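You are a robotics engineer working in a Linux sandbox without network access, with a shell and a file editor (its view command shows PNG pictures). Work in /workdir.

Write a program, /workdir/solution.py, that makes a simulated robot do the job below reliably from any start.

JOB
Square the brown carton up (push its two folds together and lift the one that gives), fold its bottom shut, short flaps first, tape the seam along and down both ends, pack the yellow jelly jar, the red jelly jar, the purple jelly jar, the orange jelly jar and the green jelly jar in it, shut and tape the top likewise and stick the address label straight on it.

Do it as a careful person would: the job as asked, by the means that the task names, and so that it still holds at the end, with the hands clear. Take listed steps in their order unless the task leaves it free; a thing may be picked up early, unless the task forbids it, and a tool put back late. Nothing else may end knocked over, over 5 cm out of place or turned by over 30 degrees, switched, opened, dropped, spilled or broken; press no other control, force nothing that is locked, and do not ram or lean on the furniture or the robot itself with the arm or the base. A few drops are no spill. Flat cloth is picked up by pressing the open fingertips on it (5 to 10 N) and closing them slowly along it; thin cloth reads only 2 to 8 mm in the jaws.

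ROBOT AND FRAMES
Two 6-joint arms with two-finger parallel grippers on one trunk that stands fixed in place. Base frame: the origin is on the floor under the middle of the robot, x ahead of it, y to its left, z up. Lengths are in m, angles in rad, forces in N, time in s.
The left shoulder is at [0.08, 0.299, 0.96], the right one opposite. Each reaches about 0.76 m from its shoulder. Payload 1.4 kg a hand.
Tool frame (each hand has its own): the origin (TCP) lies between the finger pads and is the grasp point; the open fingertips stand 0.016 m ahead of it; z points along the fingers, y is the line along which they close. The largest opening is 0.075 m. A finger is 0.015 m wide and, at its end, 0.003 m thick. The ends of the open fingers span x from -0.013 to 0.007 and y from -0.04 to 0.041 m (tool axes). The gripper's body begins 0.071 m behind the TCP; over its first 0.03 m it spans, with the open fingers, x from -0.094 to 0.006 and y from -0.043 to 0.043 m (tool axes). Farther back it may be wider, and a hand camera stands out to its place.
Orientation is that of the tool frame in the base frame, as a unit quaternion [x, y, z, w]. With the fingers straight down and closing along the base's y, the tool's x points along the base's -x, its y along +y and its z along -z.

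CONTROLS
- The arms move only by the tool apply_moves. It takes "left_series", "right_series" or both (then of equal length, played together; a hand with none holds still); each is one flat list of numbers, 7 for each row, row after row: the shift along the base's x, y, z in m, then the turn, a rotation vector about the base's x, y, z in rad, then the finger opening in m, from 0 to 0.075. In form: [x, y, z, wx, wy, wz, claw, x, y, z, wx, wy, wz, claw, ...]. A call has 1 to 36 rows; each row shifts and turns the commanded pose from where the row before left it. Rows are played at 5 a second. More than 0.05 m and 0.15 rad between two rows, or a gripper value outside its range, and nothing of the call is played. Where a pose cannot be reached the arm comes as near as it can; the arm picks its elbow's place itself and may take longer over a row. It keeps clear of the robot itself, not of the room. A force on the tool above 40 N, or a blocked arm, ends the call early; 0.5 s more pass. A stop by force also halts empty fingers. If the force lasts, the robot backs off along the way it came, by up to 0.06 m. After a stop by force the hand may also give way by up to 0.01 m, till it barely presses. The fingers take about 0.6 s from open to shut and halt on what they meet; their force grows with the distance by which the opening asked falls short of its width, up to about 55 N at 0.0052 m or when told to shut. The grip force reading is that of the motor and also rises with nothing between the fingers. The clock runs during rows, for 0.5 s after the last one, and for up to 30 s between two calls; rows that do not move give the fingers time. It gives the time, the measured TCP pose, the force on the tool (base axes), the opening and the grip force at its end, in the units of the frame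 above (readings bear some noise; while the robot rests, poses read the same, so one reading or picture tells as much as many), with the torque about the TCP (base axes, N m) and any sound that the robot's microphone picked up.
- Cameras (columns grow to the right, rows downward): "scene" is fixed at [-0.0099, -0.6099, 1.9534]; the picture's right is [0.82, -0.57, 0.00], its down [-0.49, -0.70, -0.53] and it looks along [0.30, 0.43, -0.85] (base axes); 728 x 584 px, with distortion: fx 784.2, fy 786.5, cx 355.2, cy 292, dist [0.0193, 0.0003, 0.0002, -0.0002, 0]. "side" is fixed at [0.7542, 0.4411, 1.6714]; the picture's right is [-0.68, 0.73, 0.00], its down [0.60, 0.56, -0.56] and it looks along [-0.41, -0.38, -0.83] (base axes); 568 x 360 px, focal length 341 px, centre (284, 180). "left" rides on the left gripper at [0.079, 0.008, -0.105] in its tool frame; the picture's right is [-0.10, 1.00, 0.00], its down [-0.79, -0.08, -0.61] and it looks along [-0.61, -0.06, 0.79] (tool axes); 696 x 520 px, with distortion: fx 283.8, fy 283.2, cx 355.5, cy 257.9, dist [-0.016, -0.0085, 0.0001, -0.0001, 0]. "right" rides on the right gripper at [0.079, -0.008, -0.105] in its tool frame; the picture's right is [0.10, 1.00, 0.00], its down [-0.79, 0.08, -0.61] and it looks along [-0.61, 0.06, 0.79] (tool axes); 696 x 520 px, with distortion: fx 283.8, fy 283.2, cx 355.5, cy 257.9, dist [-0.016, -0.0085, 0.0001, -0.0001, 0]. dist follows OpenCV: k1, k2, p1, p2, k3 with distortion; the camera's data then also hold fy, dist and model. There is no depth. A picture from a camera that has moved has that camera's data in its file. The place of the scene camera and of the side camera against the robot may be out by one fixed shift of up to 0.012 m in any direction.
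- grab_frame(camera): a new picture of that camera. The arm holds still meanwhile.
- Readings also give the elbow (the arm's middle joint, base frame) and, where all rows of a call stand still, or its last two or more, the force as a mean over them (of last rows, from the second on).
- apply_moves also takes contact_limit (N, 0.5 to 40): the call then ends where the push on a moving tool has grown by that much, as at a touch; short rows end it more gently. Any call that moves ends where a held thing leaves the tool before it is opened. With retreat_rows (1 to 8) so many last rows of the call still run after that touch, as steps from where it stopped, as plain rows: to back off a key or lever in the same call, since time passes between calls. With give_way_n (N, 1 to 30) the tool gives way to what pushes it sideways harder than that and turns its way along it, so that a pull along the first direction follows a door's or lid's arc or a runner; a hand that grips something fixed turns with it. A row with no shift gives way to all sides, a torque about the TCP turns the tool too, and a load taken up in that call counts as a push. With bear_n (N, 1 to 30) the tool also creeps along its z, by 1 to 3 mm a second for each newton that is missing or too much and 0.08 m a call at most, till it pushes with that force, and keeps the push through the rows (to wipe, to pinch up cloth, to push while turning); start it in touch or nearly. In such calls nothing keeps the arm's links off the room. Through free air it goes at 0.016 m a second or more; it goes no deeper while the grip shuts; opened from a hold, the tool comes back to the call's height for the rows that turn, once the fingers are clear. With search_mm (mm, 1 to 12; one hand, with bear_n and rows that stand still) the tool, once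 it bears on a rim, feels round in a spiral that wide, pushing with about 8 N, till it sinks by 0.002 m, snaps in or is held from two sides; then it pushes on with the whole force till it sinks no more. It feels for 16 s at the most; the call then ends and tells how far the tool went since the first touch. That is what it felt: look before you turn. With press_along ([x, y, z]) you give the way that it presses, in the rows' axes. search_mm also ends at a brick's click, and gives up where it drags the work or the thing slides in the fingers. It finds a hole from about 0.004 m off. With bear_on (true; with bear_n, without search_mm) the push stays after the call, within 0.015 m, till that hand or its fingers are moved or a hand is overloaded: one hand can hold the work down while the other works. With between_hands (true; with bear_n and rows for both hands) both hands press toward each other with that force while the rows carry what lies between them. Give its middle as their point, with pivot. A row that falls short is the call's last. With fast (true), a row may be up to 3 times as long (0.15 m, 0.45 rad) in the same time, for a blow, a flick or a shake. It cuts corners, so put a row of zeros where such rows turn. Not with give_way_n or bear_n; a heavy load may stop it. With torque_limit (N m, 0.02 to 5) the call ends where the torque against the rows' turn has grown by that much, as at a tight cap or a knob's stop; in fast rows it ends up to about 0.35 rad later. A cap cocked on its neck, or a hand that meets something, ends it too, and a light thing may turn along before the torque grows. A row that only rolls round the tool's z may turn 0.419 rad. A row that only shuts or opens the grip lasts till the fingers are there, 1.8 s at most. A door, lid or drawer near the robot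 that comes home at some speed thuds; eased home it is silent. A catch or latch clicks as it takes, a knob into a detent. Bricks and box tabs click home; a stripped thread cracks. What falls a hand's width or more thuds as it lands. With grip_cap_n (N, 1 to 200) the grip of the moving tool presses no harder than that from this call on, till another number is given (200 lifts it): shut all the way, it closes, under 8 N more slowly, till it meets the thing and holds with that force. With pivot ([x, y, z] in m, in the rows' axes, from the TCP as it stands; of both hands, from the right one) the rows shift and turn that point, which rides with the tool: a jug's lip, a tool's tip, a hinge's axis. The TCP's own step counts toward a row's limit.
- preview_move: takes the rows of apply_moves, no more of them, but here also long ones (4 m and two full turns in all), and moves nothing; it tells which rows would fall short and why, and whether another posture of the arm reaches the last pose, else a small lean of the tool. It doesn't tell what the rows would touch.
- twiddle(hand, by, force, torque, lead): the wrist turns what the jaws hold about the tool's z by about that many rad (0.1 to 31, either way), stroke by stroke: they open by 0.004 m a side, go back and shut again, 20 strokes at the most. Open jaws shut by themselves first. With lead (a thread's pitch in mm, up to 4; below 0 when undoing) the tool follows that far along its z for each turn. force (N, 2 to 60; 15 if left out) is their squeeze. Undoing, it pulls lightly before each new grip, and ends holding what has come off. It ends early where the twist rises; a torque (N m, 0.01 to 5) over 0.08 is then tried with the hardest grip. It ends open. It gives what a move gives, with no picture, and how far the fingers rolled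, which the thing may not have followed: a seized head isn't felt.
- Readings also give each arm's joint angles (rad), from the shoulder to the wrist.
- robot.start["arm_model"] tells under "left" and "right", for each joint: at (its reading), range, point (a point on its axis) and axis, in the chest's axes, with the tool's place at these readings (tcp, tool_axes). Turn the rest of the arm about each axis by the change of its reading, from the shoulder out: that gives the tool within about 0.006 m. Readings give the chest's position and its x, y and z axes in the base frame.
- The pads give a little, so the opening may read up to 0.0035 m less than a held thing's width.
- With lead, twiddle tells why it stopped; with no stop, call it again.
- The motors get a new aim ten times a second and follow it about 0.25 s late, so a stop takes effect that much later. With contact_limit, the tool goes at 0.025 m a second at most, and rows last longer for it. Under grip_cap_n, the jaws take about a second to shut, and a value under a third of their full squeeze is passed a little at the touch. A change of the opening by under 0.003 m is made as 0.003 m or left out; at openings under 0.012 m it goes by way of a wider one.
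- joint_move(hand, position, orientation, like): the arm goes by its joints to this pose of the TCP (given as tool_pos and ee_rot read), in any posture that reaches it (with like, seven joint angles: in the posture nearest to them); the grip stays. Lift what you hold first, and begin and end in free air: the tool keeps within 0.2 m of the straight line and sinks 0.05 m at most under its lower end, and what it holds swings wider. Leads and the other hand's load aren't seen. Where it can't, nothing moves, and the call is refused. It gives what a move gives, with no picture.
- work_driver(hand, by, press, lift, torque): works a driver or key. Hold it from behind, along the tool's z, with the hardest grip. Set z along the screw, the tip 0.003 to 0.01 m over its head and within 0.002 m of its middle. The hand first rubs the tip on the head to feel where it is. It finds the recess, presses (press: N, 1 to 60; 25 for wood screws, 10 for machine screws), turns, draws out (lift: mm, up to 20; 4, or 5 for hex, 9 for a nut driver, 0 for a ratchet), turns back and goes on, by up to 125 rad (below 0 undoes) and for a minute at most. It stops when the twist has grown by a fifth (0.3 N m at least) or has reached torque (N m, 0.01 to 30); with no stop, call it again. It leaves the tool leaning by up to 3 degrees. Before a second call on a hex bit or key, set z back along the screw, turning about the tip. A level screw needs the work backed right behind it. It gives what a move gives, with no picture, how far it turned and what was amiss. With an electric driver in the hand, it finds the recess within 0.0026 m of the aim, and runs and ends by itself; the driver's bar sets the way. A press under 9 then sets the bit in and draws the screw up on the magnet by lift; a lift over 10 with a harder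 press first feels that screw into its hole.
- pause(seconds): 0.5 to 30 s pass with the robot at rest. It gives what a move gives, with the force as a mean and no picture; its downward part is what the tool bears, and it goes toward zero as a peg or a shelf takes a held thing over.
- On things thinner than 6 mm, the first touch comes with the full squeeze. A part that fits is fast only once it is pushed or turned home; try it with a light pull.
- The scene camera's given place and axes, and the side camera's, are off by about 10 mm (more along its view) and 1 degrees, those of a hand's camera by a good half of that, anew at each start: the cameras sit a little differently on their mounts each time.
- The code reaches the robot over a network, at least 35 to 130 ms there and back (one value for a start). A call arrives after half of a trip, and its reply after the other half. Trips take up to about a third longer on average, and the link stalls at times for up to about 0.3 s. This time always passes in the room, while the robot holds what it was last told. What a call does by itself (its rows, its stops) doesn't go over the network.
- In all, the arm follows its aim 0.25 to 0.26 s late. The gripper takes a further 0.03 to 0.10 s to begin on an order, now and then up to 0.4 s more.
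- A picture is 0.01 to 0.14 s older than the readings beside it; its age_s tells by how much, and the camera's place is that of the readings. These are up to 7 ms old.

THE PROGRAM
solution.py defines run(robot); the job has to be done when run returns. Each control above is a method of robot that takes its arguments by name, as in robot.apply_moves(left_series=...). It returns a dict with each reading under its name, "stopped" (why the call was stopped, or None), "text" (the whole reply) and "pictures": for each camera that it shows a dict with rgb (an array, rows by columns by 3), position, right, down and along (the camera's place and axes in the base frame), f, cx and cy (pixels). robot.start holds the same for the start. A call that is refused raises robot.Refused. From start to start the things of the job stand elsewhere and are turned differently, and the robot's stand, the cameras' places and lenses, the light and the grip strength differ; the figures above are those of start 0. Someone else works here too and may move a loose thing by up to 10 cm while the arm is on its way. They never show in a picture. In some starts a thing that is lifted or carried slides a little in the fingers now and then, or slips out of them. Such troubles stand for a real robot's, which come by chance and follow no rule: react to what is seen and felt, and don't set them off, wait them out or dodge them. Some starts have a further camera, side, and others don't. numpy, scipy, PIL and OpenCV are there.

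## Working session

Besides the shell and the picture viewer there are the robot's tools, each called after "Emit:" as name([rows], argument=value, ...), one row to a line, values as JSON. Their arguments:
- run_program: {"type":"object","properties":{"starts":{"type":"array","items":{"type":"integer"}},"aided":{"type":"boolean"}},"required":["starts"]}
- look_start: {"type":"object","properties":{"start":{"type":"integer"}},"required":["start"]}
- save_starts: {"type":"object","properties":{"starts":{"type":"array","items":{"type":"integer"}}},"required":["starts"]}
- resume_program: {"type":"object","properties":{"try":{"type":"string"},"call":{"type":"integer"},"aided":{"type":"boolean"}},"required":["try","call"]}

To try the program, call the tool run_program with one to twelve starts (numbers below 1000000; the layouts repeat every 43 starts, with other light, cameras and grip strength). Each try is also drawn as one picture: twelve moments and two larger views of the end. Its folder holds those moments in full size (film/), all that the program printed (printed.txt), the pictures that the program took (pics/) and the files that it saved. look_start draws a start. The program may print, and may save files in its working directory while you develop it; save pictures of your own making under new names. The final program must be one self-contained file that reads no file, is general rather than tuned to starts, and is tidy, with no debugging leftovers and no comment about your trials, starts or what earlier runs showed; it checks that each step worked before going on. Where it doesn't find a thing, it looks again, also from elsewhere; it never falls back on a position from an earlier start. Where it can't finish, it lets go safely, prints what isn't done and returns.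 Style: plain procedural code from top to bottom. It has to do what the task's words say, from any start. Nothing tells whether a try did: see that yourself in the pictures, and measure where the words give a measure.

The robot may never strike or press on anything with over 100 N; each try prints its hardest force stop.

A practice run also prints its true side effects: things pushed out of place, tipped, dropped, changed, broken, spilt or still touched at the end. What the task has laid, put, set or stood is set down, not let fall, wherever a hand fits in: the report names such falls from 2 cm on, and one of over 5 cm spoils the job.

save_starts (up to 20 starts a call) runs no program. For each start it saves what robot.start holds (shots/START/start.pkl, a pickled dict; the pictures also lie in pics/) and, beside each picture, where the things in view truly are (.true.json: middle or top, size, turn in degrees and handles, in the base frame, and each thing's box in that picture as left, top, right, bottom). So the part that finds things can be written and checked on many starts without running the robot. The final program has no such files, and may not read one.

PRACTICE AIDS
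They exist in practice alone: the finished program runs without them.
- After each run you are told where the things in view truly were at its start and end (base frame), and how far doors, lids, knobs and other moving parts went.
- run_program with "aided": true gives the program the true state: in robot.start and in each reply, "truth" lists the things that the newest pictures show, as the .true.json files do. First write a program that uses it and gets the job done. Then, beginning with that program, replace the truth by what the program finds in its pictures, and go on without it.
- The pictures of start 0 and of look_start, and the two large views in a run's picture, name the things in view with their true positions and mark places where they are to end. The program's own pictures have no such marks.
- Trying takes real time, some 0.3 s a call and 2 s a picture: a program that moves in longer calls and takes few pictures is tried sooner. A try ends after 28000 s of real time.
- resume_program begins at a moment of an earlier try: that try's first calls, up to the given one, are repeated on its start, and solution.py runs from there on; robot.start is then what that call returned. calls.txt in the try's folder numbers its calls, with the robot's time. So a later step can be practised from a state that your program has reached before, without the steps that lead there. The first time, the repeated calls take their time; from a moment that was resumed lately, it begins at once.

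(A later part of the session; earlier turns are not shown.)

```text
truly, at the start (base frame, m): brown carton middle [0.455, 0.019, 0.742], turned -60.0 degrees; jelly jar middle [0.39, 0.271, 0.772], turned -80.0 degrees; brown carton inside top [0.416, -0.003, 0.818], turned -60.0 degrees; jelly jar middle [0.398, 0.397, 0.772], turned 87.0 degrees; jelly jar middle [0.499, 0.501, 0.772], turned 13.0 degrees; jelly jar middle [0.405, -0.492, 0.772], turned -24.0 degrees; jelly jar middle [0.523, -0.496, 0.772], turned 59.0 degrees; address label middle [0.53, 0.321, 0.815], turned -92.0 degrees; brown carton right bottom flap middle [0.475, -0.183, 0.744], turned to -0.0 degrees (shut 90.0, open 0.0); brown carton back bottom flap middle [0.454, -0.155, 0.751], turned to 0.0 degrees (shut 90.0, open 0.0); red tape gun middle [0.574, -0.298, 0.769], turned -5.0 degrees; label feeder middle [0.556, 0.32, 0.777], turned -92.0 degrees; parcel twine middle [0.66, -0.49, 0.778], turned -90.0 degrees
truly, at the end (base frame, m): brown carton middle [0.523, -0.112, 0.792], turned -163.0 degrees; jelly jar middle [0.566, -0.005, 0.78], turned -129.0 degrees; brown carton inside top [0.5, -0.039, 0.748], turned -163.0 degrees; jelly jar middle [0.425, -0.05, 0.78], turned 68.0 degrees; jelly jar middle [0.493, -0.026, 0.776], turned 127.0 degrees; jelly jar middle [0.473, -0.096, 0.78], turned 106.0 degrees; jelly jar middle [0.54, -0.073, 0.779], turned 100.0 degrees; address label middle [0.489, -0.012, 0.846], turned -73.0 degrees; brown carton right top flap middle [0.427, -0.061, 0.839], turned to 89.9 degrees (shut 90.0, open 0.0); brown carton right wall middle [0.391, -0.073, 0.792], turned to 88.4 degrees (shut 90.0, open 0.0); brown carton front top flap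 middle [0.512, -0.076, 0.843], turned to 89.8 degrees (shut 90.0, open 0.0); label feeder middle [0.556, 0.32, 0.777], turned -92.0 degrees; brown carton back top flap middle [0.485, -0.003, 0.843], turned to 90.2 degrees (shut 90.0, open 0.0); brown carton back wall middle [0.473, 0.033, 0.792], turned to 91.6 degrees (shut 90.0, open 0.0); red tape gun middle [0.568, -0.299, 0.769], turned -5.0 degrees; brown carton left top flap middle [0.569, -0.019, 0.839], turned to 89.9 degrees (shut 90.0, open 0.0)
truly, parts that move: brown carton right bottom flap turns from 90 (shut) to 0 (open) degrees: -0 at the start, -1.5 to 104.3 on the way, 89.7 at the end; brown carton back bottom flap turns from 90 (shut) to 0 (open) degrees: 0 at the start, -18 to 90.3 on the way, 90 at the end; brown carton back wall turns from 90 (shut) to 0 (open) degrees: 178 at the start, 68.7 to 178 on the way, 91.6 at the end; brown carton left top flap turns from 90 (shut) to 0 (open) degrees: 0 at the start, -0.7 to 106.7 on the way, 89.9 at the end; brown carton left wall turns from 90 (shut) to 0 (open) degrees: 2 at the start, 2 to 111.3 on the way, 88.4 at the end; brown carton left bottom flap turns from 90 (shut) to 0 (open) degrees: 0 at the start, 0 to 103.5 on the way, 89.7 at the end; brown carton front bottom flap turns from 90 (shut) to 0 (open) degrees: 0 at the start, -11.9 to 90.3 on the way, 89.9 at the end; brown carton front top flap turns from 90 (shut) to 0 (open) degrees: 0 at the start, -12.8 to 90.3 on the way, 89.8 at the end
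shut and tape: a flap did not fold
shut and tape: the far flap is jammed

start 243: the program ran to its end; ended at 1648 s after 1093 calls; force stops 0; side effects: none; picture: runs/137_start243/film.png
truly, at the start (base frame, m): brown carton middle [0.495, -0.015, 0.742], turned -90.0 degrees; jelly jar middle [0.677, 0.011, 0.772], turned 97.0 degrees; brown carton inside top [0.45, -0.015, 0.818], turned -90.0 degrees; jelly jar middle [0.425, 0.348, 0.772], turned -2.0 degrees; jelly jar middle [0.51, 0.275, 0.772], turned 42.0 degrees; jelly jar middle [0.583, -0.571, 0.772], turned -176.0 degrees; jelly jar middle [0.451, -0.539, 0.772], turned -126.0 degrees; address label middle [0.59, 0.205, 0.815], turned -90.0 degrees; brown carton left bottom flap middle [0.41, 0.02, 0.748], turned to 0.0 degrees (shut 90.0, open 0.0); brown carton front bottom flap middle [0.406, -0.015, 0.742], turned to 0.0 degrees (shut 90.0, open 0.0); brown carton left wall middle [0.495, 0.02, 0.748], turned to 2.0 degrees (shut 90.0, open 0.0); brown carton left top flap middle [0.58, 0.02, 0.748], turned to 0.0 degrees (shut 90.0, open 0.0); brown carton back bottom flap middle [0.406, -0.165, 0.751], turned to 0.0 degrees (shut 90.0, open 0.0); brown carton front top flap middle [0.584, -0.015, 0.742], turned to 0.0 degrees (shut 90.0, open 0.0); label feeder middle [0.616, 0.205, 0.777], turned -90.0 degrees; red tape gun middle [0.539, -0.403, 0.769], turned 5.0 degrees
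truly, at the end (base frame, m): brown carton middle [0.561, -0.133, 0.792], turned -163.0 degrees; jelly jar middle [0.513, -0.112, 0.779], turned -175.0 degrees; brown carton inside top [0.538, -0.06, 0.748], turned -163.0 degrees; jelly jar middle [0.604, -0.024, 0.78], turned -151.0 degrees; jelly jar middle [0.463, -0.067, 0.78], turned 11.0 degrees; jelly jar middle [0.586, -0.089, 0.779], turned -20.0 degrees; jelly jar middle [0.522, -0.022, 0.776], turned 138.0 degrees; address label middle [0.526, -0.036, 0.846], turned -74.0 degrees; brown carton right top flap middle [0.466, -0.081, 0.839], turned to 89.8 degrees (shut 90.0, open 0.0); brown carton right wall middle [0.43, -0.093, 0.792], turned to 88.7 degrees (shut 90.0, open 0.0); brown carton front top flap middle [0.55, -0.097, 0.843], turned to 89.6 degrees (shut 90.0, open 0.0); brown carton back top flap middle [0.524, -0.024, 0.843], turned to 90.2 degrees (shut 90.0, open 0.0); red tape gun middle [0.545, -0.403, 0.769], turned 5.0 degrees; brown carton front bottom flap middle [0.55, -0.097, 0.742], turned to 90.0 degrees (shut 90.0, open 0.0); brown carton back wall middle [0.513, 0.013, 0.792], turned to 91.3 degrees (shut 90.0, open 0.0); label feeder middle [0.616, 0.205, 0.777], turned -90.0 degrees
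truly, parts that move: brown carton left bottom flap turns from 90 (shut) to 0 (open) degrees: 0 at the start, 0 to 100.1 on the way, 89.7 at the end; brown carton front bottom flap turns from 90 (shut) to 0 (open) degrees: 0 at the start, -10.9 to 90.3 on the way, 90 at the end; brown carton left wall turns from 90 (shut) to 0 (open) degrees: 2 at the start, 2 to 109.1 on the way, 88.7 at the end; brown carton left top flap turns from 90 (shut) to 0 (open) degrees: 0 at the start, -1.3 to 103.1 on the way, 89.8 at the end; brown carton back bottom flap turns from 90 (shut) to 0 (open) degrees: 0 at the start, -13.7 to 90.3 on the way, 90 at the end; brown carton front top flap turns from 90 (shut) to 0 (open) degrees: 0 at the start, -12.9 to 90.3 on the way, 89.6 at the end; brown carton right bottom flap turns from 90 (shut) to 0 (open) degrees: -0 at the start, -1.5 to 98.9 on the way, 89.7 at the end; brown carton back wall turns from 90 (shut) to 0 (open) degrees: 178 at the start, 70.9 to 178 on the way, 91.3 at the end
survey: not found: yellow jar

start 245: the program ran to its end; ended at 1379 s after 890 calls; force stops 0; side effects: none; picture: runs/137_start245/film.png
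truly, at the start (base frame, m): brown carton middle [0.484, 0.188, 0.742], turned -96.0 degrees; jelly jar middle [0.513, 0.559, 0.772], turned -98.0 degrees; brown carton inside top [0.44, 0.193, 0.818], turned -96.0 degrees; jelly jar middle [0.383, 0.359, 0.772], turned -68.0 degrees; jelly jar middle [0.508, 0.445, 0.772], turned -71.0 degrees; jelly jar middle [0.433, -0.356, 0.772], turned -9.0 degrees; jelly jar middle [0.514, -0.422, 0.772], turned -127.0 degrees; address label middle [0.638, 0.385, 0.815], turned -103.0 degrees; brown carton left bottom flap middle [0.403, 0.232, 0.748], turned to 0.0 degrees (shut 90.0, open 0.0); brown carton front bottom flap middle [0.396, 0.197, 0.742], turned to 0.0 degrees (shut 90.0, open 0.0); brown carton left wall middle [0.488, 0.223, 0.748], turned to 2.0 degrees (shut 90.0, open 0.0); brown carton back bottom flap middle [0.381, 0.048, 0.751], turned to 0.0 degrees (shut 90.0, open 0.0); brown carton right bottom flap middle [0.382, 0.013, 0.744], turned to -0.0 degrees (shut 90.0, open 0.0); brown carton left top flap middle [0.572, 0.215, 0.748], turned to 0.0 degrees (shut 90.0, open 0.0); brown carton back wall middle [0.469, 0.039, 0.751], turned to 178.0 degrees (shut 90.0, open 0.0); red tape gun middle [0.544, -0.23, 0.769], turned 5.0 degrees
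truly, at the end (base frame, m): brown carton middle [0.53, -0.125, 0.792], turned -164.0 degrees; jelly jar middle [0.575, -0.017, 0.78], turned -21.0 degrees; jelly jar middle [0.428, -0.059, 0.78], turned -62.0 degrees; jelly jar middle [0.501, -0.037, 0.776], turned 67.0 degrees; jelly jar middle [0.483, -0.106, 0.779], turned 97.0 degrees; jelly jar middle [0.557, -0.083, 0.779], turned -65.0 degrees; address label middle [0.496, -0.027, 0.846], turned -75.0 degrees; brown carton right top flap middle [0.434, -0.07, 0.839], turned to 89.9 degrees (shut 90.0, open 0.0); brown carton right wall middle [0.398, -0.082, 0.792], turned to 87.4 degrees (shut 90.0, open 0.0); brown carton front top flap middle [0.519, -0.088, 0.843], turned to 89.6 degrees (shut 90.0, open 0.0); brown carton back top flap middle [0.492, -0.015, 0.843], turned to 90.2 degrees (shut 90.0, open 0.0); red tape gun middle [0.55, -0.228, 0.769], turned 5.0 degrees; brown carton back wall middle [0.482, 0.021, 0.792], turned to 92.6 degrees (shut 90.0, open 0.0); brown carton front bottom flap middle [0.519, -0.088, 0.742], turned to 90.0 degrees (shut 90.0, open 0.0); brown carton left top flap middle [0.577, -0.033, 0.839], turned to 89.9 degrees (shut 90.0, open 0.0); brown carton back bottom flap middle [0.492, -0.015, 0.742], turned to 90.0 degrees (shut 90.0, open 0.0)
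truly, parts that move: brown carton left bottom flap turns from 90 (shut) to 0 (open) degrees: 0 at the start, 0 to 95.6 on the way, 89.7 at the end; brown carton front bottom flap turns from 90 (shut) to 0 (open) degrees: 0 at the start, -9.3 to 90.3 on the way, 90 at the end; brown carton left wall turns from 90 (shut) to 0 (open) degrees: 2 at the start, 2 to 109.8 on the way, 87.4 at the end; brown carton back bottom flap turns from 90 (shut) to 0 (open) degrees: 0 at the start, -15.2 to 90.3 on the way, 90 at the end; brown carton right bottom flap turns from 90 (shut) to 0 (open) degrees: -0 at the start, -1.5 to 103.9 on the way, 89.7 at the end; brown carton left top flap turns from 90 (shut) to 0 (open) degrees: 0 at the start, -1.3 to 93.8 on the way, 89.9 at the end; brown carton back wall turns from 90 (shut) to 0 (open) degrees: 178 at the start, 70.2 to 178 on the way, 92.6 at the end; brown carton front top flap turns from 90 (shut) to 0 (open) degrees: 0 at the start, -12.6 to 90.3 on the way, 89.6 at the end

start 246: the program ran to its end; ended at 703 s after 466 calls; force stops 0; side effects: none; picture: runs/137_start246/film.png
truly, at the start (base frame, m): brown carton middle [0.475, 0.134, 0.742], turned -62.0 degrees; jelly jar middle [0.388, 0.313, 0.772], turned -133.0 degrees; brown carton inside top [0.436, 0.113, 0.818], turned -62.0 degrees; jelly jar middle [0.505, 0.564, 0.772], turned -158.0 degrees; jelly jar middle [0.455, 0.438, 0.772], turned 78.0 degrees; jelly jar middle [0.414, -0.473, 0.772], turned -64.0 degrees; jelly jar middle [0.571, -0.388, 0.772], turned 41.0 degrees; address label middle [0.609, 0.344, 0.815], turned -70.0 degrees; brown carton front bottom flap middle [0.397, 0.092, 0.742], turned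 to 0.0 degrees (shut 90.0, open 0.0); brown carton back bottom flap middle [0.468, -0.04, 0.751], turned to 0.0 degrees (shut 90.0, open 0.0); brown carton left bottom flap middle [0.384, 0.125, 0.748], turned to 0.0 degrees (shut 90.0, open 0.0); brown carton right bottom flap middle [0.488, -0.069, 0.744], turned to -0.0 degrees (shut 90.0, open 0.0); brown carton back wall middle [0.546, 0.002, 0.751], turned to 178.0 degrees (shut 90.0, open 0.0); brown carton left wall middle [0.459, 0.165, 0.748], turned to 2.0 degrees (shut 90.0, open 0.0); brown carton right wall middle [0.563, -0.029, 0.744], turned to 2.0 degrees (shut 90.0, open 0.0); red tape gun middle [0.52, -0.228, 0.769], turned 3.0 degrees
truly, at the end (base frame, m): brown carton middle [0.363, 0.07, 0.866], turned -121.0 degrees; jelly jar middle [0.44, 0.317, 0.773], turned -133.0 degrees; brown carton inside top [0.428, 0.03, 0.911], turned -121.0 degrees; jelly jar middle [0.505, 0.564, 0.772], turned -158.0 degrees; jelly jar middle [0.455, 0.438, 0.772], turned 78.0 degrees; jelly jar middle [0.414, -0.473, 0.772], turned -64.0 degrees; jelly jar middle [0.571, -0.388, 0.772], turned 41.0 degrees; address label middle [0.609, 0.344, 0.815], turned -70.0 degrees; brown carton front bottom flap middle [0.362, 0.07, 0.955], turned to -1.8 degrees (shut 90.0, open 0.0); brown carton right bottom flap middle [0.378, -0.055, 0.946], turned to 29.7 degrees (shut 90.0, open 0.0); brown carton right wall middle [0.367, -0.071, 0.866], turned to 85.4 degrees (shut 90.0, open 0.0); brown carton left bottom flap middle [0.466, 0.096, 0.937], turned to 50.7 degrees (shut 90.0, open 0.0); brown carton left wall middle [0.483, 0.12, 0.866], turned to 85.4 degrees (shut 90.0, open 0.0); brown carton right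 top flap middle [0.367, -0.07, 0.782], turned to 1.0 degrees (shut 90.0, open 0.0); brown carton front top flap middle [0.364, 0.069, 0.778], turned to 1.7 degrees (shut 90.0, open 0.0); brown carton back bottom flap middle [0.488, -0.02, 0.955], turned to -1.4 degrees (shut 90.0, open 0.0)
truly, parts that move: brown carton front bottom flap turns from 90 (shut) to 0 (open) degrees: 0 at the start, -11.5 to 1 on the way, -1.8 at the end; brown carton back bottom flap turns from 90 (shut) to 0 (open) degrees: 0 at the start, -14.3 to 2.8 on the way, -1.4 at the end; brown carton left bottom flap turns from 90 (shut) to 0 (open) degrees: 0 at the start, 0 to 92.6 on the way, 50.7 at the end; brown carton right bottom flap turns from 90 (shut) to 0 (open) degrees: -0 at the start, -1.4 to 54.8 on the way, 29.7 at the end; brown carton back wall turns from 90 (shut) to 0 (open) degrees: 178 at the start, 72.1 to 178 on the way, 94.6 at the end; brown carton left wall turns from 90 (shut) to 0 (open) degrees: 2 at the start, 2 to 107.9 on the way, 85.4 at the end; brown carton right wall turns from 90 (shut) to 0 (open) degrees: 2 at the start, 2 to 100.3 on the way, 85.4 at the end; brown carton left top flap turns from 90 (shut) to 0 (open) degrees: 0 at the start, -1 to 0 on the way, -0.9 at the end
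shut and tape: a flap did not fold
shut and tape: a flap did not fold
shut and tape: a flap did not fold
shut and tape: a flap did not fold
shut and tape: a flap did not fold
shut and tape: a flap did not fold
shut and tape: a flap did not fold

start 251: the program ran to its end; ended at 1340 s after 927 calls; force stops 0; side effects: none; picture: runs/137_start251/film.png
truly, at the start (base frame, m): brown carton middle [0.438, -0.06, 0.742], turned -80.0 degrees; jelly jar middle [0.482, 0.227, 0.772], turned 53.0 degrees; brown carton inside top [0.394, -0.068, 0.818], turned -80.0 degrees; jelly jar middle [0.403, 0.43, 0.772], turned -53.0 degrees; jelly jar middle [0.5, 0.383, 0.772], turned 14.0 degrees; jelly jar middle [0.432, -0.59, 0.772], turned -63.0 degrees; jelly jar middle [0.523, -0.599, 0.772], turned 174.0 degrees; address label middle [0.616, 0.191, 0.815], turned -95.0 degrees; brown carton right bottom flap middle [0.387, -0.257, 0.744], turned to -0.0 degrees (shut 90.0, open 0.0); brown carton back bottom flap middle [0.377, -0.223, 0.751], turned to 0.0 degrees (shut 90.0, open 0.0); red tape gun middle [0.54, -0.405, 0.769], turned -1.0 degrees; brown carton back wall middle [0.465, -0.207, 0.751], turned to 178.0 degrees (shut 90.0, open 0.0); gift tag box middle [0.62, 0.435, 0.755], turned -82.0 degrees
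truly, at the end (base frame, m): brown carton middle [0.519, -0.106, 0.792], turned -159.0 degrees; jelly jar middle [0.553, 0.005, 0.78], turned -165.0 degrees; brown carton inside top [0.491, -0.034, 0.748], turned -159.0 degrees; jelly jar middle [0.484, -0.02, 0.776], turned -154.0 degrees; jelly jar middle [0.471, -0.088, 0.779], turned 148.0 degrees; jelly jar middle [0.543, -0.06, 0.779], turned -71.0 degrees; address label middle [0.476, -0.013, 0.845], turned -69.0 degrees; brown carton right top flap middle [0.42, -0.061, 0.839], turned to 89.9 degrees (shut 90.0, open 0.0); brown carton right wall middle [0.385, -0.075, 0.792], turned to 88.9 degrees (shut 90.0, open 0.0); brown carton front top flap middle [0.505, -0.07, 0.843], turned to 89.8 degrees (shut 90.0, open 0.0); brown carton back wall middle [0.46, 0.037, 0.792], turned to 91.1 degrees (shut 90.0, open 0.0); brown carton back top flap middle [0.474, 0.001, 0.843], turned to 90.2 degrees (shut 90.0, open 0.0); red tape gun middle [0.545, -0.385, 0.769], turned -16.0 degrees; brown carton front bottom flap middle [0.505, -0.07, 0.742], turned to 90.0 degrees (shut 90.0, open 0.0); brown carton left top flap middle [0.558, -0.008, 0.839], turned to 89.9 degrees (shut 90.0, open 0.0); brown carton back bottom flap middle [0.474, 0.001, 0.742], turned to 90.0 degrees (shut 90.0, open 0.0)
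truly, parts that move: brown carton right bottom flap turns from 90 (shut) to 0 (open) degrees: -0 at the start, -0.1 to 97.1 on the way, 89.7 at the end; brown carton back bottom flap turns from 90 (shut) to 0 (open) degrees: 0 at the start, -14.9 to 90.3 on the way, 90 at the end; brown carton back wall turns from 90 (shut) to 0 (open) degrees: 178 at the start, 70.5 to 178 on the way, 91.1 at the end; brown carton back top flap turns from 90 (shut) to 0 (open) degrees: 0 at the start, -5 to 90.3 on the way, 90.2 at the end; brown carton front bottom flap turns from 90 (shut) to 0 (open) degrees: 0 at the start, -8.6 to 90.3 on the way, 90 at the end; brown carton left bottom flap turns from 90 (shut) to 0 (open) degrees: 0 at the start, 0 to 100.2 on the way, 89.7 at the end; brown carton left wall turns from 90 (shut) to 0 (open) degrees: 2 at the start, 2 to 109.5 on the way, 88.9 at the end; brown carton front top flap turns from 90 (shut) to 0 (open) degrees: 0 at the start, -12.9 to 90.3 on the way, 89.8 at the end
shut and tape: a move was stopped (stopped in row 27 (right hand): the held thing left the tool; the commanded pose is now the measured one)

start 252: the program ran to its end; ended at 1766 s after 1260 calls; force stops 0; side effects: none; picture: runs/137_start252/film.png
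truly, at the start (base frame, m): brown carton middle [0.457, 0.071, 0.742], turned -96.0 degrees; jelly jar middle [0.402, 0.556, 0.772], turned -47.0 degrees; brown carton inside top [0.412, 0.076, 0.818], turned -96.0 degrees; jelly jar middle [0.397, 0.337, 0.772], turned -128.0 degrees; jelly jar middle [0.598, 0.471, 0.772], turned 133.0 degrees; jelly jar middle [0.382, -0.412, 0.772], turned -91.0 degrees; jelly jar middle [0.518, -0.399, 0.772], turned 93.0 degrees; address label middle [0.556, 0.349, 0.815], turned -103.0 degrees; red tape gun middle [0.553, -0.278, 0.769], turned 4.0 degrees; brown carton right bottom flap middle [0.352, -0.104, 0.744], turned to -0.0 degrees (shut 90.0, open 0.0); brown carton right wall middle [0.437, -0.113, 0.744], turned to 2.0 degrees (shut 90.0, open 0.0); brown carton back bottom flap middle [0.352, -0.068, 0.751], turned to 0.0 degrees (shut 90.0, open 0.0); parcel twine middle [0.66, -0.44, 0.778], turned -90.0 degrees; brown carton back wall middle [0.44, -0.078, 0.751], turned to 178.0 degrees (shut 90.0, open 0.0); brown carton back top flap middle [0.529, -0.087, 0.751], turned to 0.0 degrees (shut 90.0, open 0.0)
truly, at the end (base frame, m): brown carton middle [0.509, -0.106, 0.792], turned -162.0 degrees; jelly jar middle [0.554, 0.009, 0.78], turned 112.0 degrees; brown carton inside top [0.486, -0.033, 0.748], turned -162.0 degrees; jelly jar middle [0.416, -0.044, 0.78], turned -118.0 degrees; jelly jar middle [0.487, -0.015, 0.776], turned -154.0 degrees; jelly jar middle [0.473, -0.088, 0.779], turned 25.0 degrees; address label middle [0.477, -0.006, 0.845], turned -73.0 degrees; brown carton right top flap middle [0.418, -0.055, 0.839], turned to 89.9 degrees (shut 90.0, open 0.0); brown carton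 right wall middle [0.381, -0.066, 0.792], turned to 91.5 degrees (shut 90.0, open 0.0); brown carton front top flap middle [0.498, -0.07, 0.843], turned to 90.2 degrees (shut 90.0, open 0.0); brown carton back wall middle [0.467, 0.042, 0.792], turned to 88.5 degrees (shut 90.0, open 0.0); red tape gun middle [0.556, -0.279, 0.769], turned 4.0 degrees; brown carton back top flap middle [0.478, 0.005, 0.843], turned to 90.2 degrees (shut 90.0, open 0.0); label feeder middle [0.581, 0.343, 0.777], turned -103.0 degrees; brown carton front bottom flap middle [0.498, -0.07, 0.742], turned to 90.0 degrees (shut 90.0, open 0.0); brown carton left top flap middle [0.558, -0.009, 0.839], turned to 89.9 degrees (shut 90.0, open 0.0)
truly, parts that move: brown carton right bottom flap turns from 90 (shut) to 0 (open) degrees: -0 at the start, -0.4 to 111.5 on the way, 89.7 at the end; brown carton right wall turns from 90 (shut) to 0 (open) degrees: 2 at the start, 2 to 95.7 on the way, 91.5 at the end; brown carton back bottom flap turns from 90 (shut) to 0 (open) degrees: 0 at the start, -15.3 to 90.3 on the way, 90 at the end; brown carton back wall turns from 90 (shut) to 0 (open) degrees: 178 at the start, 70.3 to 178 on the way, 88.5 at the end; brown carton back top flap turns from 90 (shut) to 0 (open) degrees: 0 at the start, -9.3 to 90.3 on the way, 90.2 at the end; brown carton left bottom flap turns from 90 (shut) to 0 (open) degrees: 0 at the start, 0 to 104.2 on the way, 89.7 at the end; brown carton front bottom flap turns from 90 (shut) to 0 (open) degrees: 0 at the start, -10.3 to 90.3 on the way, 90 at the end; brown carton right top flap turns from 90 (shut) to 0 (open) degrees: -0 at the start, -0 to 109.7 on the way, 89.9 at the end
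shut and tape: the far flap is jammed
shut and tape: the far flap is jammed
pack jar: a move was stopped (stopped in row 5 (left hand): the held thing left the tool; the commanded pose is now the measured one)
shut and tape: a flap did not fold
shut and tape: the far flap is jammed

start 254: the program ran to its end; ended at 1346 s after 890 calls; force stops 0; side effects: none; picture: runs/137_start254/film.png
truly, at the start (base frame, m): brown carton middle [0.501, 0.058, 0.742], turned -71.0 degrees; jelly jar middle [0.418, 0.259, 0.772], turned 56.0 degrees; brown carton inside top [0.458, 0.044, 0.818], turned -71.0 degrees; jelly jar middle [0.477, 0.363, 0.772], turned -123.0 degrees; jelly jar middle [0.488, 0.446, 0.772], turned 64.0 degrees; jelly jar middle [0.399, -0.537, 0.772], turned 169.0 degrees; jelly jar middle [0.455, -0.45, 0.772], turned 73.0 degrees; address label middle [0.602, 0.277, 0.815], turned -108.0 degrees; red tape gun middle [0.568, -0.319, 0.769], turned -4.0 degrees; brown carton right bottom flap middle [0.48, -0.144, 0.744], turned to -0.0 degrees (shut 90.0, open 0.0); brown carton back bottom flap middle [0.465, -0.112, 0.751], turned to 0.0 degrees (shut 90.0, open 0.0); parcel twine middle [0.66, -0.54, 0.778], turned -90.0 degrees; gift tag box middle [0.62, 0.485, 0.755], turned -82.0 degrees
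truly, at the end (base frame, m): brown carton middle [0.515, -0.097, 0.792], turned -161.0 degrees; jelly jar middle [0.557, 0.013, 0.78], turned -16.0 degrees; brown carton inside top [0.49, -0.024, 0.748], turned -161.0 degrees; jelly jar middle [0.414, -0.035, 0.78], turned -72.0 degrees; jelly jar middle [0.486, -0.01, 0.776], turned -175.0 degrees; jelly jar middle [0.463, -0.077, 0.78], turned -56.0 degrees; jelly jar middle [0.531, -0.055, 0.779], turned -156.0 degrees; address label middle [0.478, 0.001, 0.845], turned -72.0 degrees; brown carton right top flap middle [0.418, -0.048, 0.839], turned to 89.9 degrees (shut 90.0, open 0.0); brown carton right wall middle [0.382, -0.061, 0.792], turned to 88.6 degrees (shut 90.0, open 0.0); brown carton front top flap middle [0.502, -0.061, 0.843], turned to 90.0 degrees (shut 90.0, open 0.0); brown carton back top flap middle [0.474, 0.011, 0.843], turned to 90.2 degrees (shut 90.0, open 0.0); brown carton back wall middle [0.462, 0.048, 0.792], turned to 91.4 degrees (shut 90.0, open 0.0); red tape gun middle [0.566, -0.317, 0.769], turned -4.0 degrees; brown carton front bottom flap middle [0.502, -0.061, 0.742], turned to 90.0 degrees (shut 90.0, open 0.0); brown carton left top flap middle [0.558, -0.002, 0.839], turned to 89.9 degrees (shut 90.0, open 0.0)
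truly, parts that move: brown carton right bottom flap turns from 90 (shut) to 0 (open) degrees: -0 at the start, -0.1 to 106.8 on the way, 89.7 at the end; brown carton back bottom flap turns from 90 (shut) to 0 (open) degrees: 0 at the start, -19 to 90.3 on the way, 90 at the end; brown carton right wall turns from 90 (shut) to 0 (open) degrees: 2 at the start, 2 to 93.8 on the way, 88.6 at the end; brown carton left wall turns from 90 (shut) to 0 (open) degrees: 2 at the start, 2 to 112 on the way, 88.6 at the end; brown carton left top flap turns from 90 (shut) to 0 (open) degrees: 0 at the start, 0 to 104.5 on the way, 89.9 at the end; brown carton left bottom flap turns from 90 (shut) to 0 (open) degrees: 0 at the start, 0 to 102.1 on the way, 89.7 at the end; brown carton front bottom flap turns from 90 (shut) to 0 (open) degrees: 0 at the start, -9.4 to 90.3 on the way, 90 at the end; brown carton back wall turns from 90 (shut) to 0 (open) degrees: 178 at the start, 68 to 178 on the way, 91.4 at the end
pack jar: the yellow jar is no longer between the fingers

start 256: the program ran to its end; ended at 1306 s after 863 calls; force stops 0; side effects: none; picture: runs/137_start256/film.png
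truly, at the start (base frame, m): brown carton middle [0.495, 0.085, 0.742], turned -90.0 degrees; jelly jar middle [0.505, 0.286, 0.772], turned -53.0 degrees; brown carton inside top [0.45, 0.085, 0.818], turned -90.0 degrees; jelly jar middle [0.38, 0.442, 0.772], turned 129.0 degrees; jelly jar middle [0.384, 0.286, 0.772], turned 28.0 degrees; jelly jar middle [0.38, -0.467, 0.772], turned 0.0 degrees; jelly jar middle [0.496, -0.469, 0.772], turned 12.0 degrees; address label middle [0.59, 0.305, 0.815], turned -90.0 degrees; red tape gun middle [0.539, -0.303, 0.769], turned 5.0 degrees; brown carton right bottom flap middle [0.41, -0.1, 0.744], turned to -0.0 degrees (shut 90.0, open 0.0); parcel twine middle [0.66, -0.49, 0.778], turned -90.0 degrees
truly, at the end (base frame, m): brown carton middle [0.526, -0.1, 0.792], turned -158.0 degrees; jelly jar middle [0.559, 0.012, 0.78], turned 71.0 degrees; brown carton inside top [0.498, -0.029, 0.748], turned -158.0 degrees; jelly jar middle [0.489, -0.015, 0.776], turned -27.0 degrees; jelly jar middle [0.477, -0.086, 0.779], turned 130.0 degrees; jelly jar middle [0.551, -0.057, 0.78], turned 86.0 degrees; address label middle [0.488, -0.008, 0.845], turned -68.0 degrees; brown carton right top flap middle [0.426, -0.056, 0.839], turned to 89.9 degrees (shut 90.0, open 0.0); brown carton right wall middle [0.391, -0.072, 0.792], turned to 87.4 degrees (shut 90.0, open 0.0); brown carton front top flap middle [0.512, -0.065, 0.843], turned to 90.0 degrees (shut 90.0, open 0.0); brown carton back wall middle [0.463, 0.04, 0.792], turned to 92.6 degrees (shut 90.0, open 0.0); red tape gun middle [0.537, -0.305, 0.769], turned 4.0 degrees; brown carton back top flap middle [0.477, 0.004, 0.843], turned to 90.2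 degrees (shut 90.0, open 0.0); label feeder middle [0.616, 0.305, 0.777], turned -90.0 degrees; brown carton front bottom flap middle [0.512, -0.065, 0.742], turned to 90.0 degrees (shut 90.0, open 0.0); brown carton back bottom flap middle [0.477, 0.004, 0.742], turned to 90.0 degrees (shut 90.0, open 0.0)
truly, parts that move: brown carton right bottom flap turns from 90 (shut) to 0 (open) degrees: -0 at the start, -0.1 to 105.5 on the way, 89.7 at the end; brown carton left bottom flap turns from 90 (shut) to 0 (open) degrees: 0 at the start, 0 to 108.6 on the way, 89.7 at the end; brown carton front bottom flap turns from 90 (shut) to 0 (open) degrees: 0 at the start, -9 to 90.3 on the way, 90 at the end; brown carton left wall turns from 90 (shut) to 0 (open) degrees: 2 at the start, 2 to 110.1 on the way, 87.4 at the end; brown carton right wall turns from 90 (shut) to 0 (open) degrees: 2 at the start, 2 to 94 on the way, 87.4 at the end; brown carton left top flap turns from 90 (shut) to 0 (open) degrees: 0 at the start, -0.4 to 108.1 on the way, 89.9 at the end; brown carton back bottom flap turns from 90 (shut) to 0 (open) degrees: 0 at the start, -12.5 to 90.3 on the way, 90 at the end; brown carton back wall turns from 90 (shut) to 0 (open) degrees: 178 at the start, 69.9 to 178 on the way, 92.6 at the end

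start 257: the program ran to its end; ended at 1647 s after 1100 calls; force stops 0; side effects: none; picture: runs/137_start257/film.png
truly, at the start (base frame, m): brown carton middle [0.485, -0.054, 0.742], turned -81.0 degrees; jelly jar middle [0.669, 0.005, 0.772], turned -173.0 degrees; brown carton inside top [0.441, -0.061, 0.818], turned -81.0 degrees; jelly jar middle [0.435, 0.413, 0.772], turned 116.0 degrees; jelly jar middle [0.424, 0.288, 0.772], turned 71.0 degrees; jelly jar middle [0.569, -0.616, 0.772], turned 174.0 degrees; jelly jar middle [0.587, -0.492, 0.772], turned -3.0 degrees; address label middle [0.617, 0.231, 0.815], turned -94.0 degrees; brown carton right bottom flap middle [0.431, -0.251, 0.744], turned to -0.0 degrees (shut 90.0, open 0.0); brown carton back bottom flap middle [0.422, -0.216, 0.751], turned to 0.0 degrees (shut 90.0, open 0.0); gift tag box middle [0.62, 0.435, 0.755], turned -82.0 degrees; red tape gun middle [0.562, -0.358, 0.769], turned -4.0 degrees; brown carton back wall middle [0.509, -0.202, 0.751], turned to 178.0 degrees (shut 90.0, open 0.0)
truly, at the end (base frame, m): brown carton middle [0.503, -0.123, 0.792], turned -160.0 degrees; jelly jar middle [0.544, -0.013, 0.78], turned 127.0 degrees; brown carton inside top [0.477, -0.051, 0.748], turned -160.0 degrees; jelly jar middle [0.401, -0.062, 0.78], turned 117.0 degrees; jelly jar middle [0.468, -0.038, 0.776], turned -88.0 degrees; jelly jar middle [0.452, -0.103, 0.78], turned -154.0 degrees; jelly jar middle [0.517, -0.08, 0.779], turned -36.0 degrees; address label middle [0.462, -0.028, 0.846], turned -72.0 degrees; brown carton right top flap middle [0.405, -0.075, 0.839], turned to 89.9 degrees (shut 90.0, open 0.0); brown carton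 right wall middle [0.37, -0.089, 0.792], turned to 88.1 degrees (shut 90.0, open 0.0); brown carton front top flap middle [0.49, -0.087, 0.843], turned to 90.1 degrees (shut 90.0, open 0.0); brown carton back wall middle [0.447, 0.02, 0.792], turned to 91.9 degrees (shut 90.0, open 0.0); brown carton back top flap middle [0.46, -0.016, 0.843], turned to 90.2 degrees (shut 90.0, open 0.0); red tape gun middle [0.557, -0.356, 0.769], turned -4.0 degrees; brown carton left top flap middle [0.545, -0.028, 0.839], turned to 89.9 degrees (shut 90.0, open 0.0); brown carton back bottom flap middle [0.46, -0.016, 0.742], turned to 90.0 degrees (shut 90.0, open 0.0)
truly, parts that move: brown carton right bottom flap turns from 90 (shut) to 0 (open) degrees: -0 at the start, -0.1 to 104.5 on the way, 89.7 at the end; brown carton back bottom flap turns from 90 (shut) to 0 (open) degrees: 0 at the start, -14.2 to 90.3 on the way, 90 at the end; brown carton back wall turns from 90 (shut) to 0 (open) degrees: 178 at the start, 71.1 to 178 on the way, 91.9 at the end; brown carton right wall turns from 90 (shut) to 0 (open) degrees: 2 at the start, 2 to 93.9 on the way, 88.1 at the end; brown carton back top flap turns from 90 (shut) to 0 (open) degrees: 0 at the start, -6.8 to 90.3 on the way, 90.2 at the end; brown carton front bottom flap turns from 90 (shut) to 0 (open) degrees: 0 at the start, -9.3 to 90.3 on the way, 90 at the end; brown carton left bottom flap turns from 90 (shut) to 0 (open) degrees: 0 at the start, 0 to 98.7 on the way, 89.7 at the end; brown carton left wall turns from 90 (shut) to 0 (open) degrees: 2 at the start, 2 to 108.9 on the way, 88.1 at the end
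shut and tape: the tape was not laid in one piece
```

```bash
cd /workdir; for d in runs/137_*; do echo "== $d $(tail -1 $d/log.txt)"; grep "TROUBLE\|FAIL" $d/log.txt | cut -c1-200 | head -9; done; grep -h " close " runs/137_*/log.txt | awk '{print $4}' | sort -n | tr '\n' ' '
```

```text
== runs/137_start193 end 858 1277
274: TROUBLE shut and tape: a flap did not fold fold:1551 < fold_near_flap:1749 < bend_long_flaps:1759 < fold_shut:2640 < shut_and_tape:2651 < persist:2599
696: TROUBLE shut and tape: a flap did not fold fold:1551 < bend_left_flap:1635 < fold_short_flaps:2623 < fold_shut:2636 < shut_and_tape:2651 < persist:2599
722: TROUBLE shut and tape: a flap did not fold fold:1551 < bend_left_flap:1635 < fold_short_flaps:2623 < fold_shut:2636 < shut_and_tape:2651 < persist:2599
748: TROUBLE shut and tape: a flap did not fold fold:1551 < bend_left_flap:1635 < fold_short_flaps:2623 < fold_shut:2636 < shut_and_tape:2651 < persist:2599
774: TROUBLE shut and tape: a flap did not fold fold:1551 < bend_left_flap:1635 < fold_short_flaps:2623 < fold_shut:2636 < shut_and_tape:2651 < persist:2599
799: TROUBLE shut and tape: a flap did not fold fold:1551 < bend_left_flap:1635 < fold_short_flaps:2623 < fold_shut:2636 < shut_and_tape:2651 < persist:2599
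824: TROUBLE shut and tape: a flap did not fold fold:1551 < bend_left_flap:1635 < fold_short_flaps:2623 < fold_shut:2636 < shut_and_tape:2651 < persist:2599
850: TROUBLE shut and tape: a flap did not fold fold:1551 < bend_left_flap:1635 < fold_short_flaps:2623 < fold_shut:2636 < shut_and_tape:2651 < persist:2599
FAIL Trouble('a step failed again and again') persist:2603 < job:2836 < run:2861 < run:2843
== runs/137_start240 end 908 1414
== runs/137_start241 end 887 1370
490: TROUBLE pack jar: the orange jar is no longer between the fingers take_jar:2255 < pack_jar:2414 < persist:2599
== runs/137_start242 end 1105 1657
221: TROUBLE shut and tape: a flap did not fold fold:1551 < fold_right_flap:1664 < fold_short_flaps:2626 < fold_shut:2636 < shut_and_tape:2651 < persist:2599
327: TROUBLE shut and tape: the far flap is jammed turn_far_flap:1743 < bend_long_flaps:1756 < fold_shut:2640 < shut_and_tape:2651 < persist:2599
== runs/137_start243 end 1093 1648
116: TROUBLE survey: not found: yellow jar survey:1215 < survey:2822 < persist:2599
== runs/137_start245 end 890 1379
== runs/137_start246 end 466 703
166: TROUBLE shut and tape: a flap did not fold fold:1551 < fold_right_flap:1669 < fold_short_flaps:2626 < fold_shut:2636 < shut_and_tape:2651 < persist:2599
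216: TROUBLE shut and tape: a flap did not fold fold:1551 < fold_right_flap:1664 < fold_short_flaps:2626 < fold_shut:2636 < shut_and_tape:2651 < persist:2599
262: TROUBLE shut and tape: a flap did not fold fold:1551 < fold_right_flap:1664 < fold_short_flaps:2626 < fold_shut:2636 < shut_and_tape:2651 < persist:2599
314: TROUBLE shut and tape: a flap did not fold fold:1551 < fold_right_flap:1664 < fold_short_flaps:2626 < fold_shut:2636 < shut_and_tape:2651 < persist:2599
365: TROUBLE shut and tape: a flap did not fold fold:1551 < fold_right_flap:1664 < fold_short_flaps:2626 < fold_shut:2636 < shut_and_tape:2651 < persist:2599
411: TROUBLE shut and tape: a flap did not fold fold:1551 < fold_right_flap:1664 < fold_short_flaps:2626 < fold_shut:2636 < shut_and_tape:2651 < persist:2599
458: TROUBLE shut and tape: a flap did not fold fold:1551 < fold_right_flap:1664 < fold_short_flaps:2626 < fold_shut:2636 < shut_and_tape:2651 < persist:2599
FAIL Trouble('a step failed again and again') persist:2603 < job:2836 < run:2861 < run:2843
== runs/137_start251 end 927 1340
839: TROUBLE shut and tape: a move was stopped (stopped in row 27 (right hand): the held thing left the tool; the commanded pose is now the measured one) play:461 < play:2771 < move_both:465 < move:47
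== runs/137_start252 end 1260 1766
204: TROUBLE shut and tape: the far flap is jammed turn_far_flap:1743 < bend_long_flaps:1756 < fold_shut:2640 < shut_and_tape:2651 < persist:2599
312: TROUBLE shut and tape: the far flap is jammed turn_far_flap:1743 < bend_long_flaps:1756 < fold_shut:2640 < shut_and_tape:2651 < persist:2599
662: TROUBLE pack jar: a move was stopped (stopped in row 5 (left hand): the held thing left the tool; the commanded pose is now the measured one) play:461 < play:2771 < move_both:465 < move:473 < tak
829: TROUBLE shut and tape: a flap did not fold fold:1551 < bend_left_flap:1635 < fold_short_flaps:2623 < fold_shut:2636 < shut_and_tape:2651 < persist:2599
933: TROUBLE shut and tape: the far flap is jammed turn_far_flap:1743 < bend_long_flaps:1756 < fold_shut:2640 < shut_and_tape:2651 < persist:2599
== runs/137_start254 end 890 1345
427: TROUBLE pack jar: the yellow jar is no longer between the fingers take_jar:2255 < pack_jar:2414 < persist:2599
== runs/137_start256 end 863 1306
== runs/137_start257 end 1100 1647
331: TROUBLE shut and tape: the tape was not laid in one piece tape_right_half:2117 < shut_and_tape:2652 < persist:2599
-0.13 0.16 0.55 0.57 0.59 0.6 0.61 0.61 0.61 0.61 0.63 0.64 0.64 0.65 0.65 0.65 0.66 0.66 0.66 0.67 0.67 0.67 0.68 0.68 0.68 0.68 0.69 0.69 0.69 0.69 0.69 0.7 0.7 0.7 0.7 0.71 0.71 0.71 0.71 0.72 0.72 0.72 0.72 0.72 0.72 0.72 0.73 0.73 0.73 0.73 0.73 0.73 0.73 0.74 0.74 0.74 0.74 0.74 0.75 0.75 0.75 0.75 0.75 0.75 0.75 0.76 0.76 0.76 0.76 0.76 0.76 0.77 0.77 0.77 0.78 0.79 0.8 0.82 0.83 
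```

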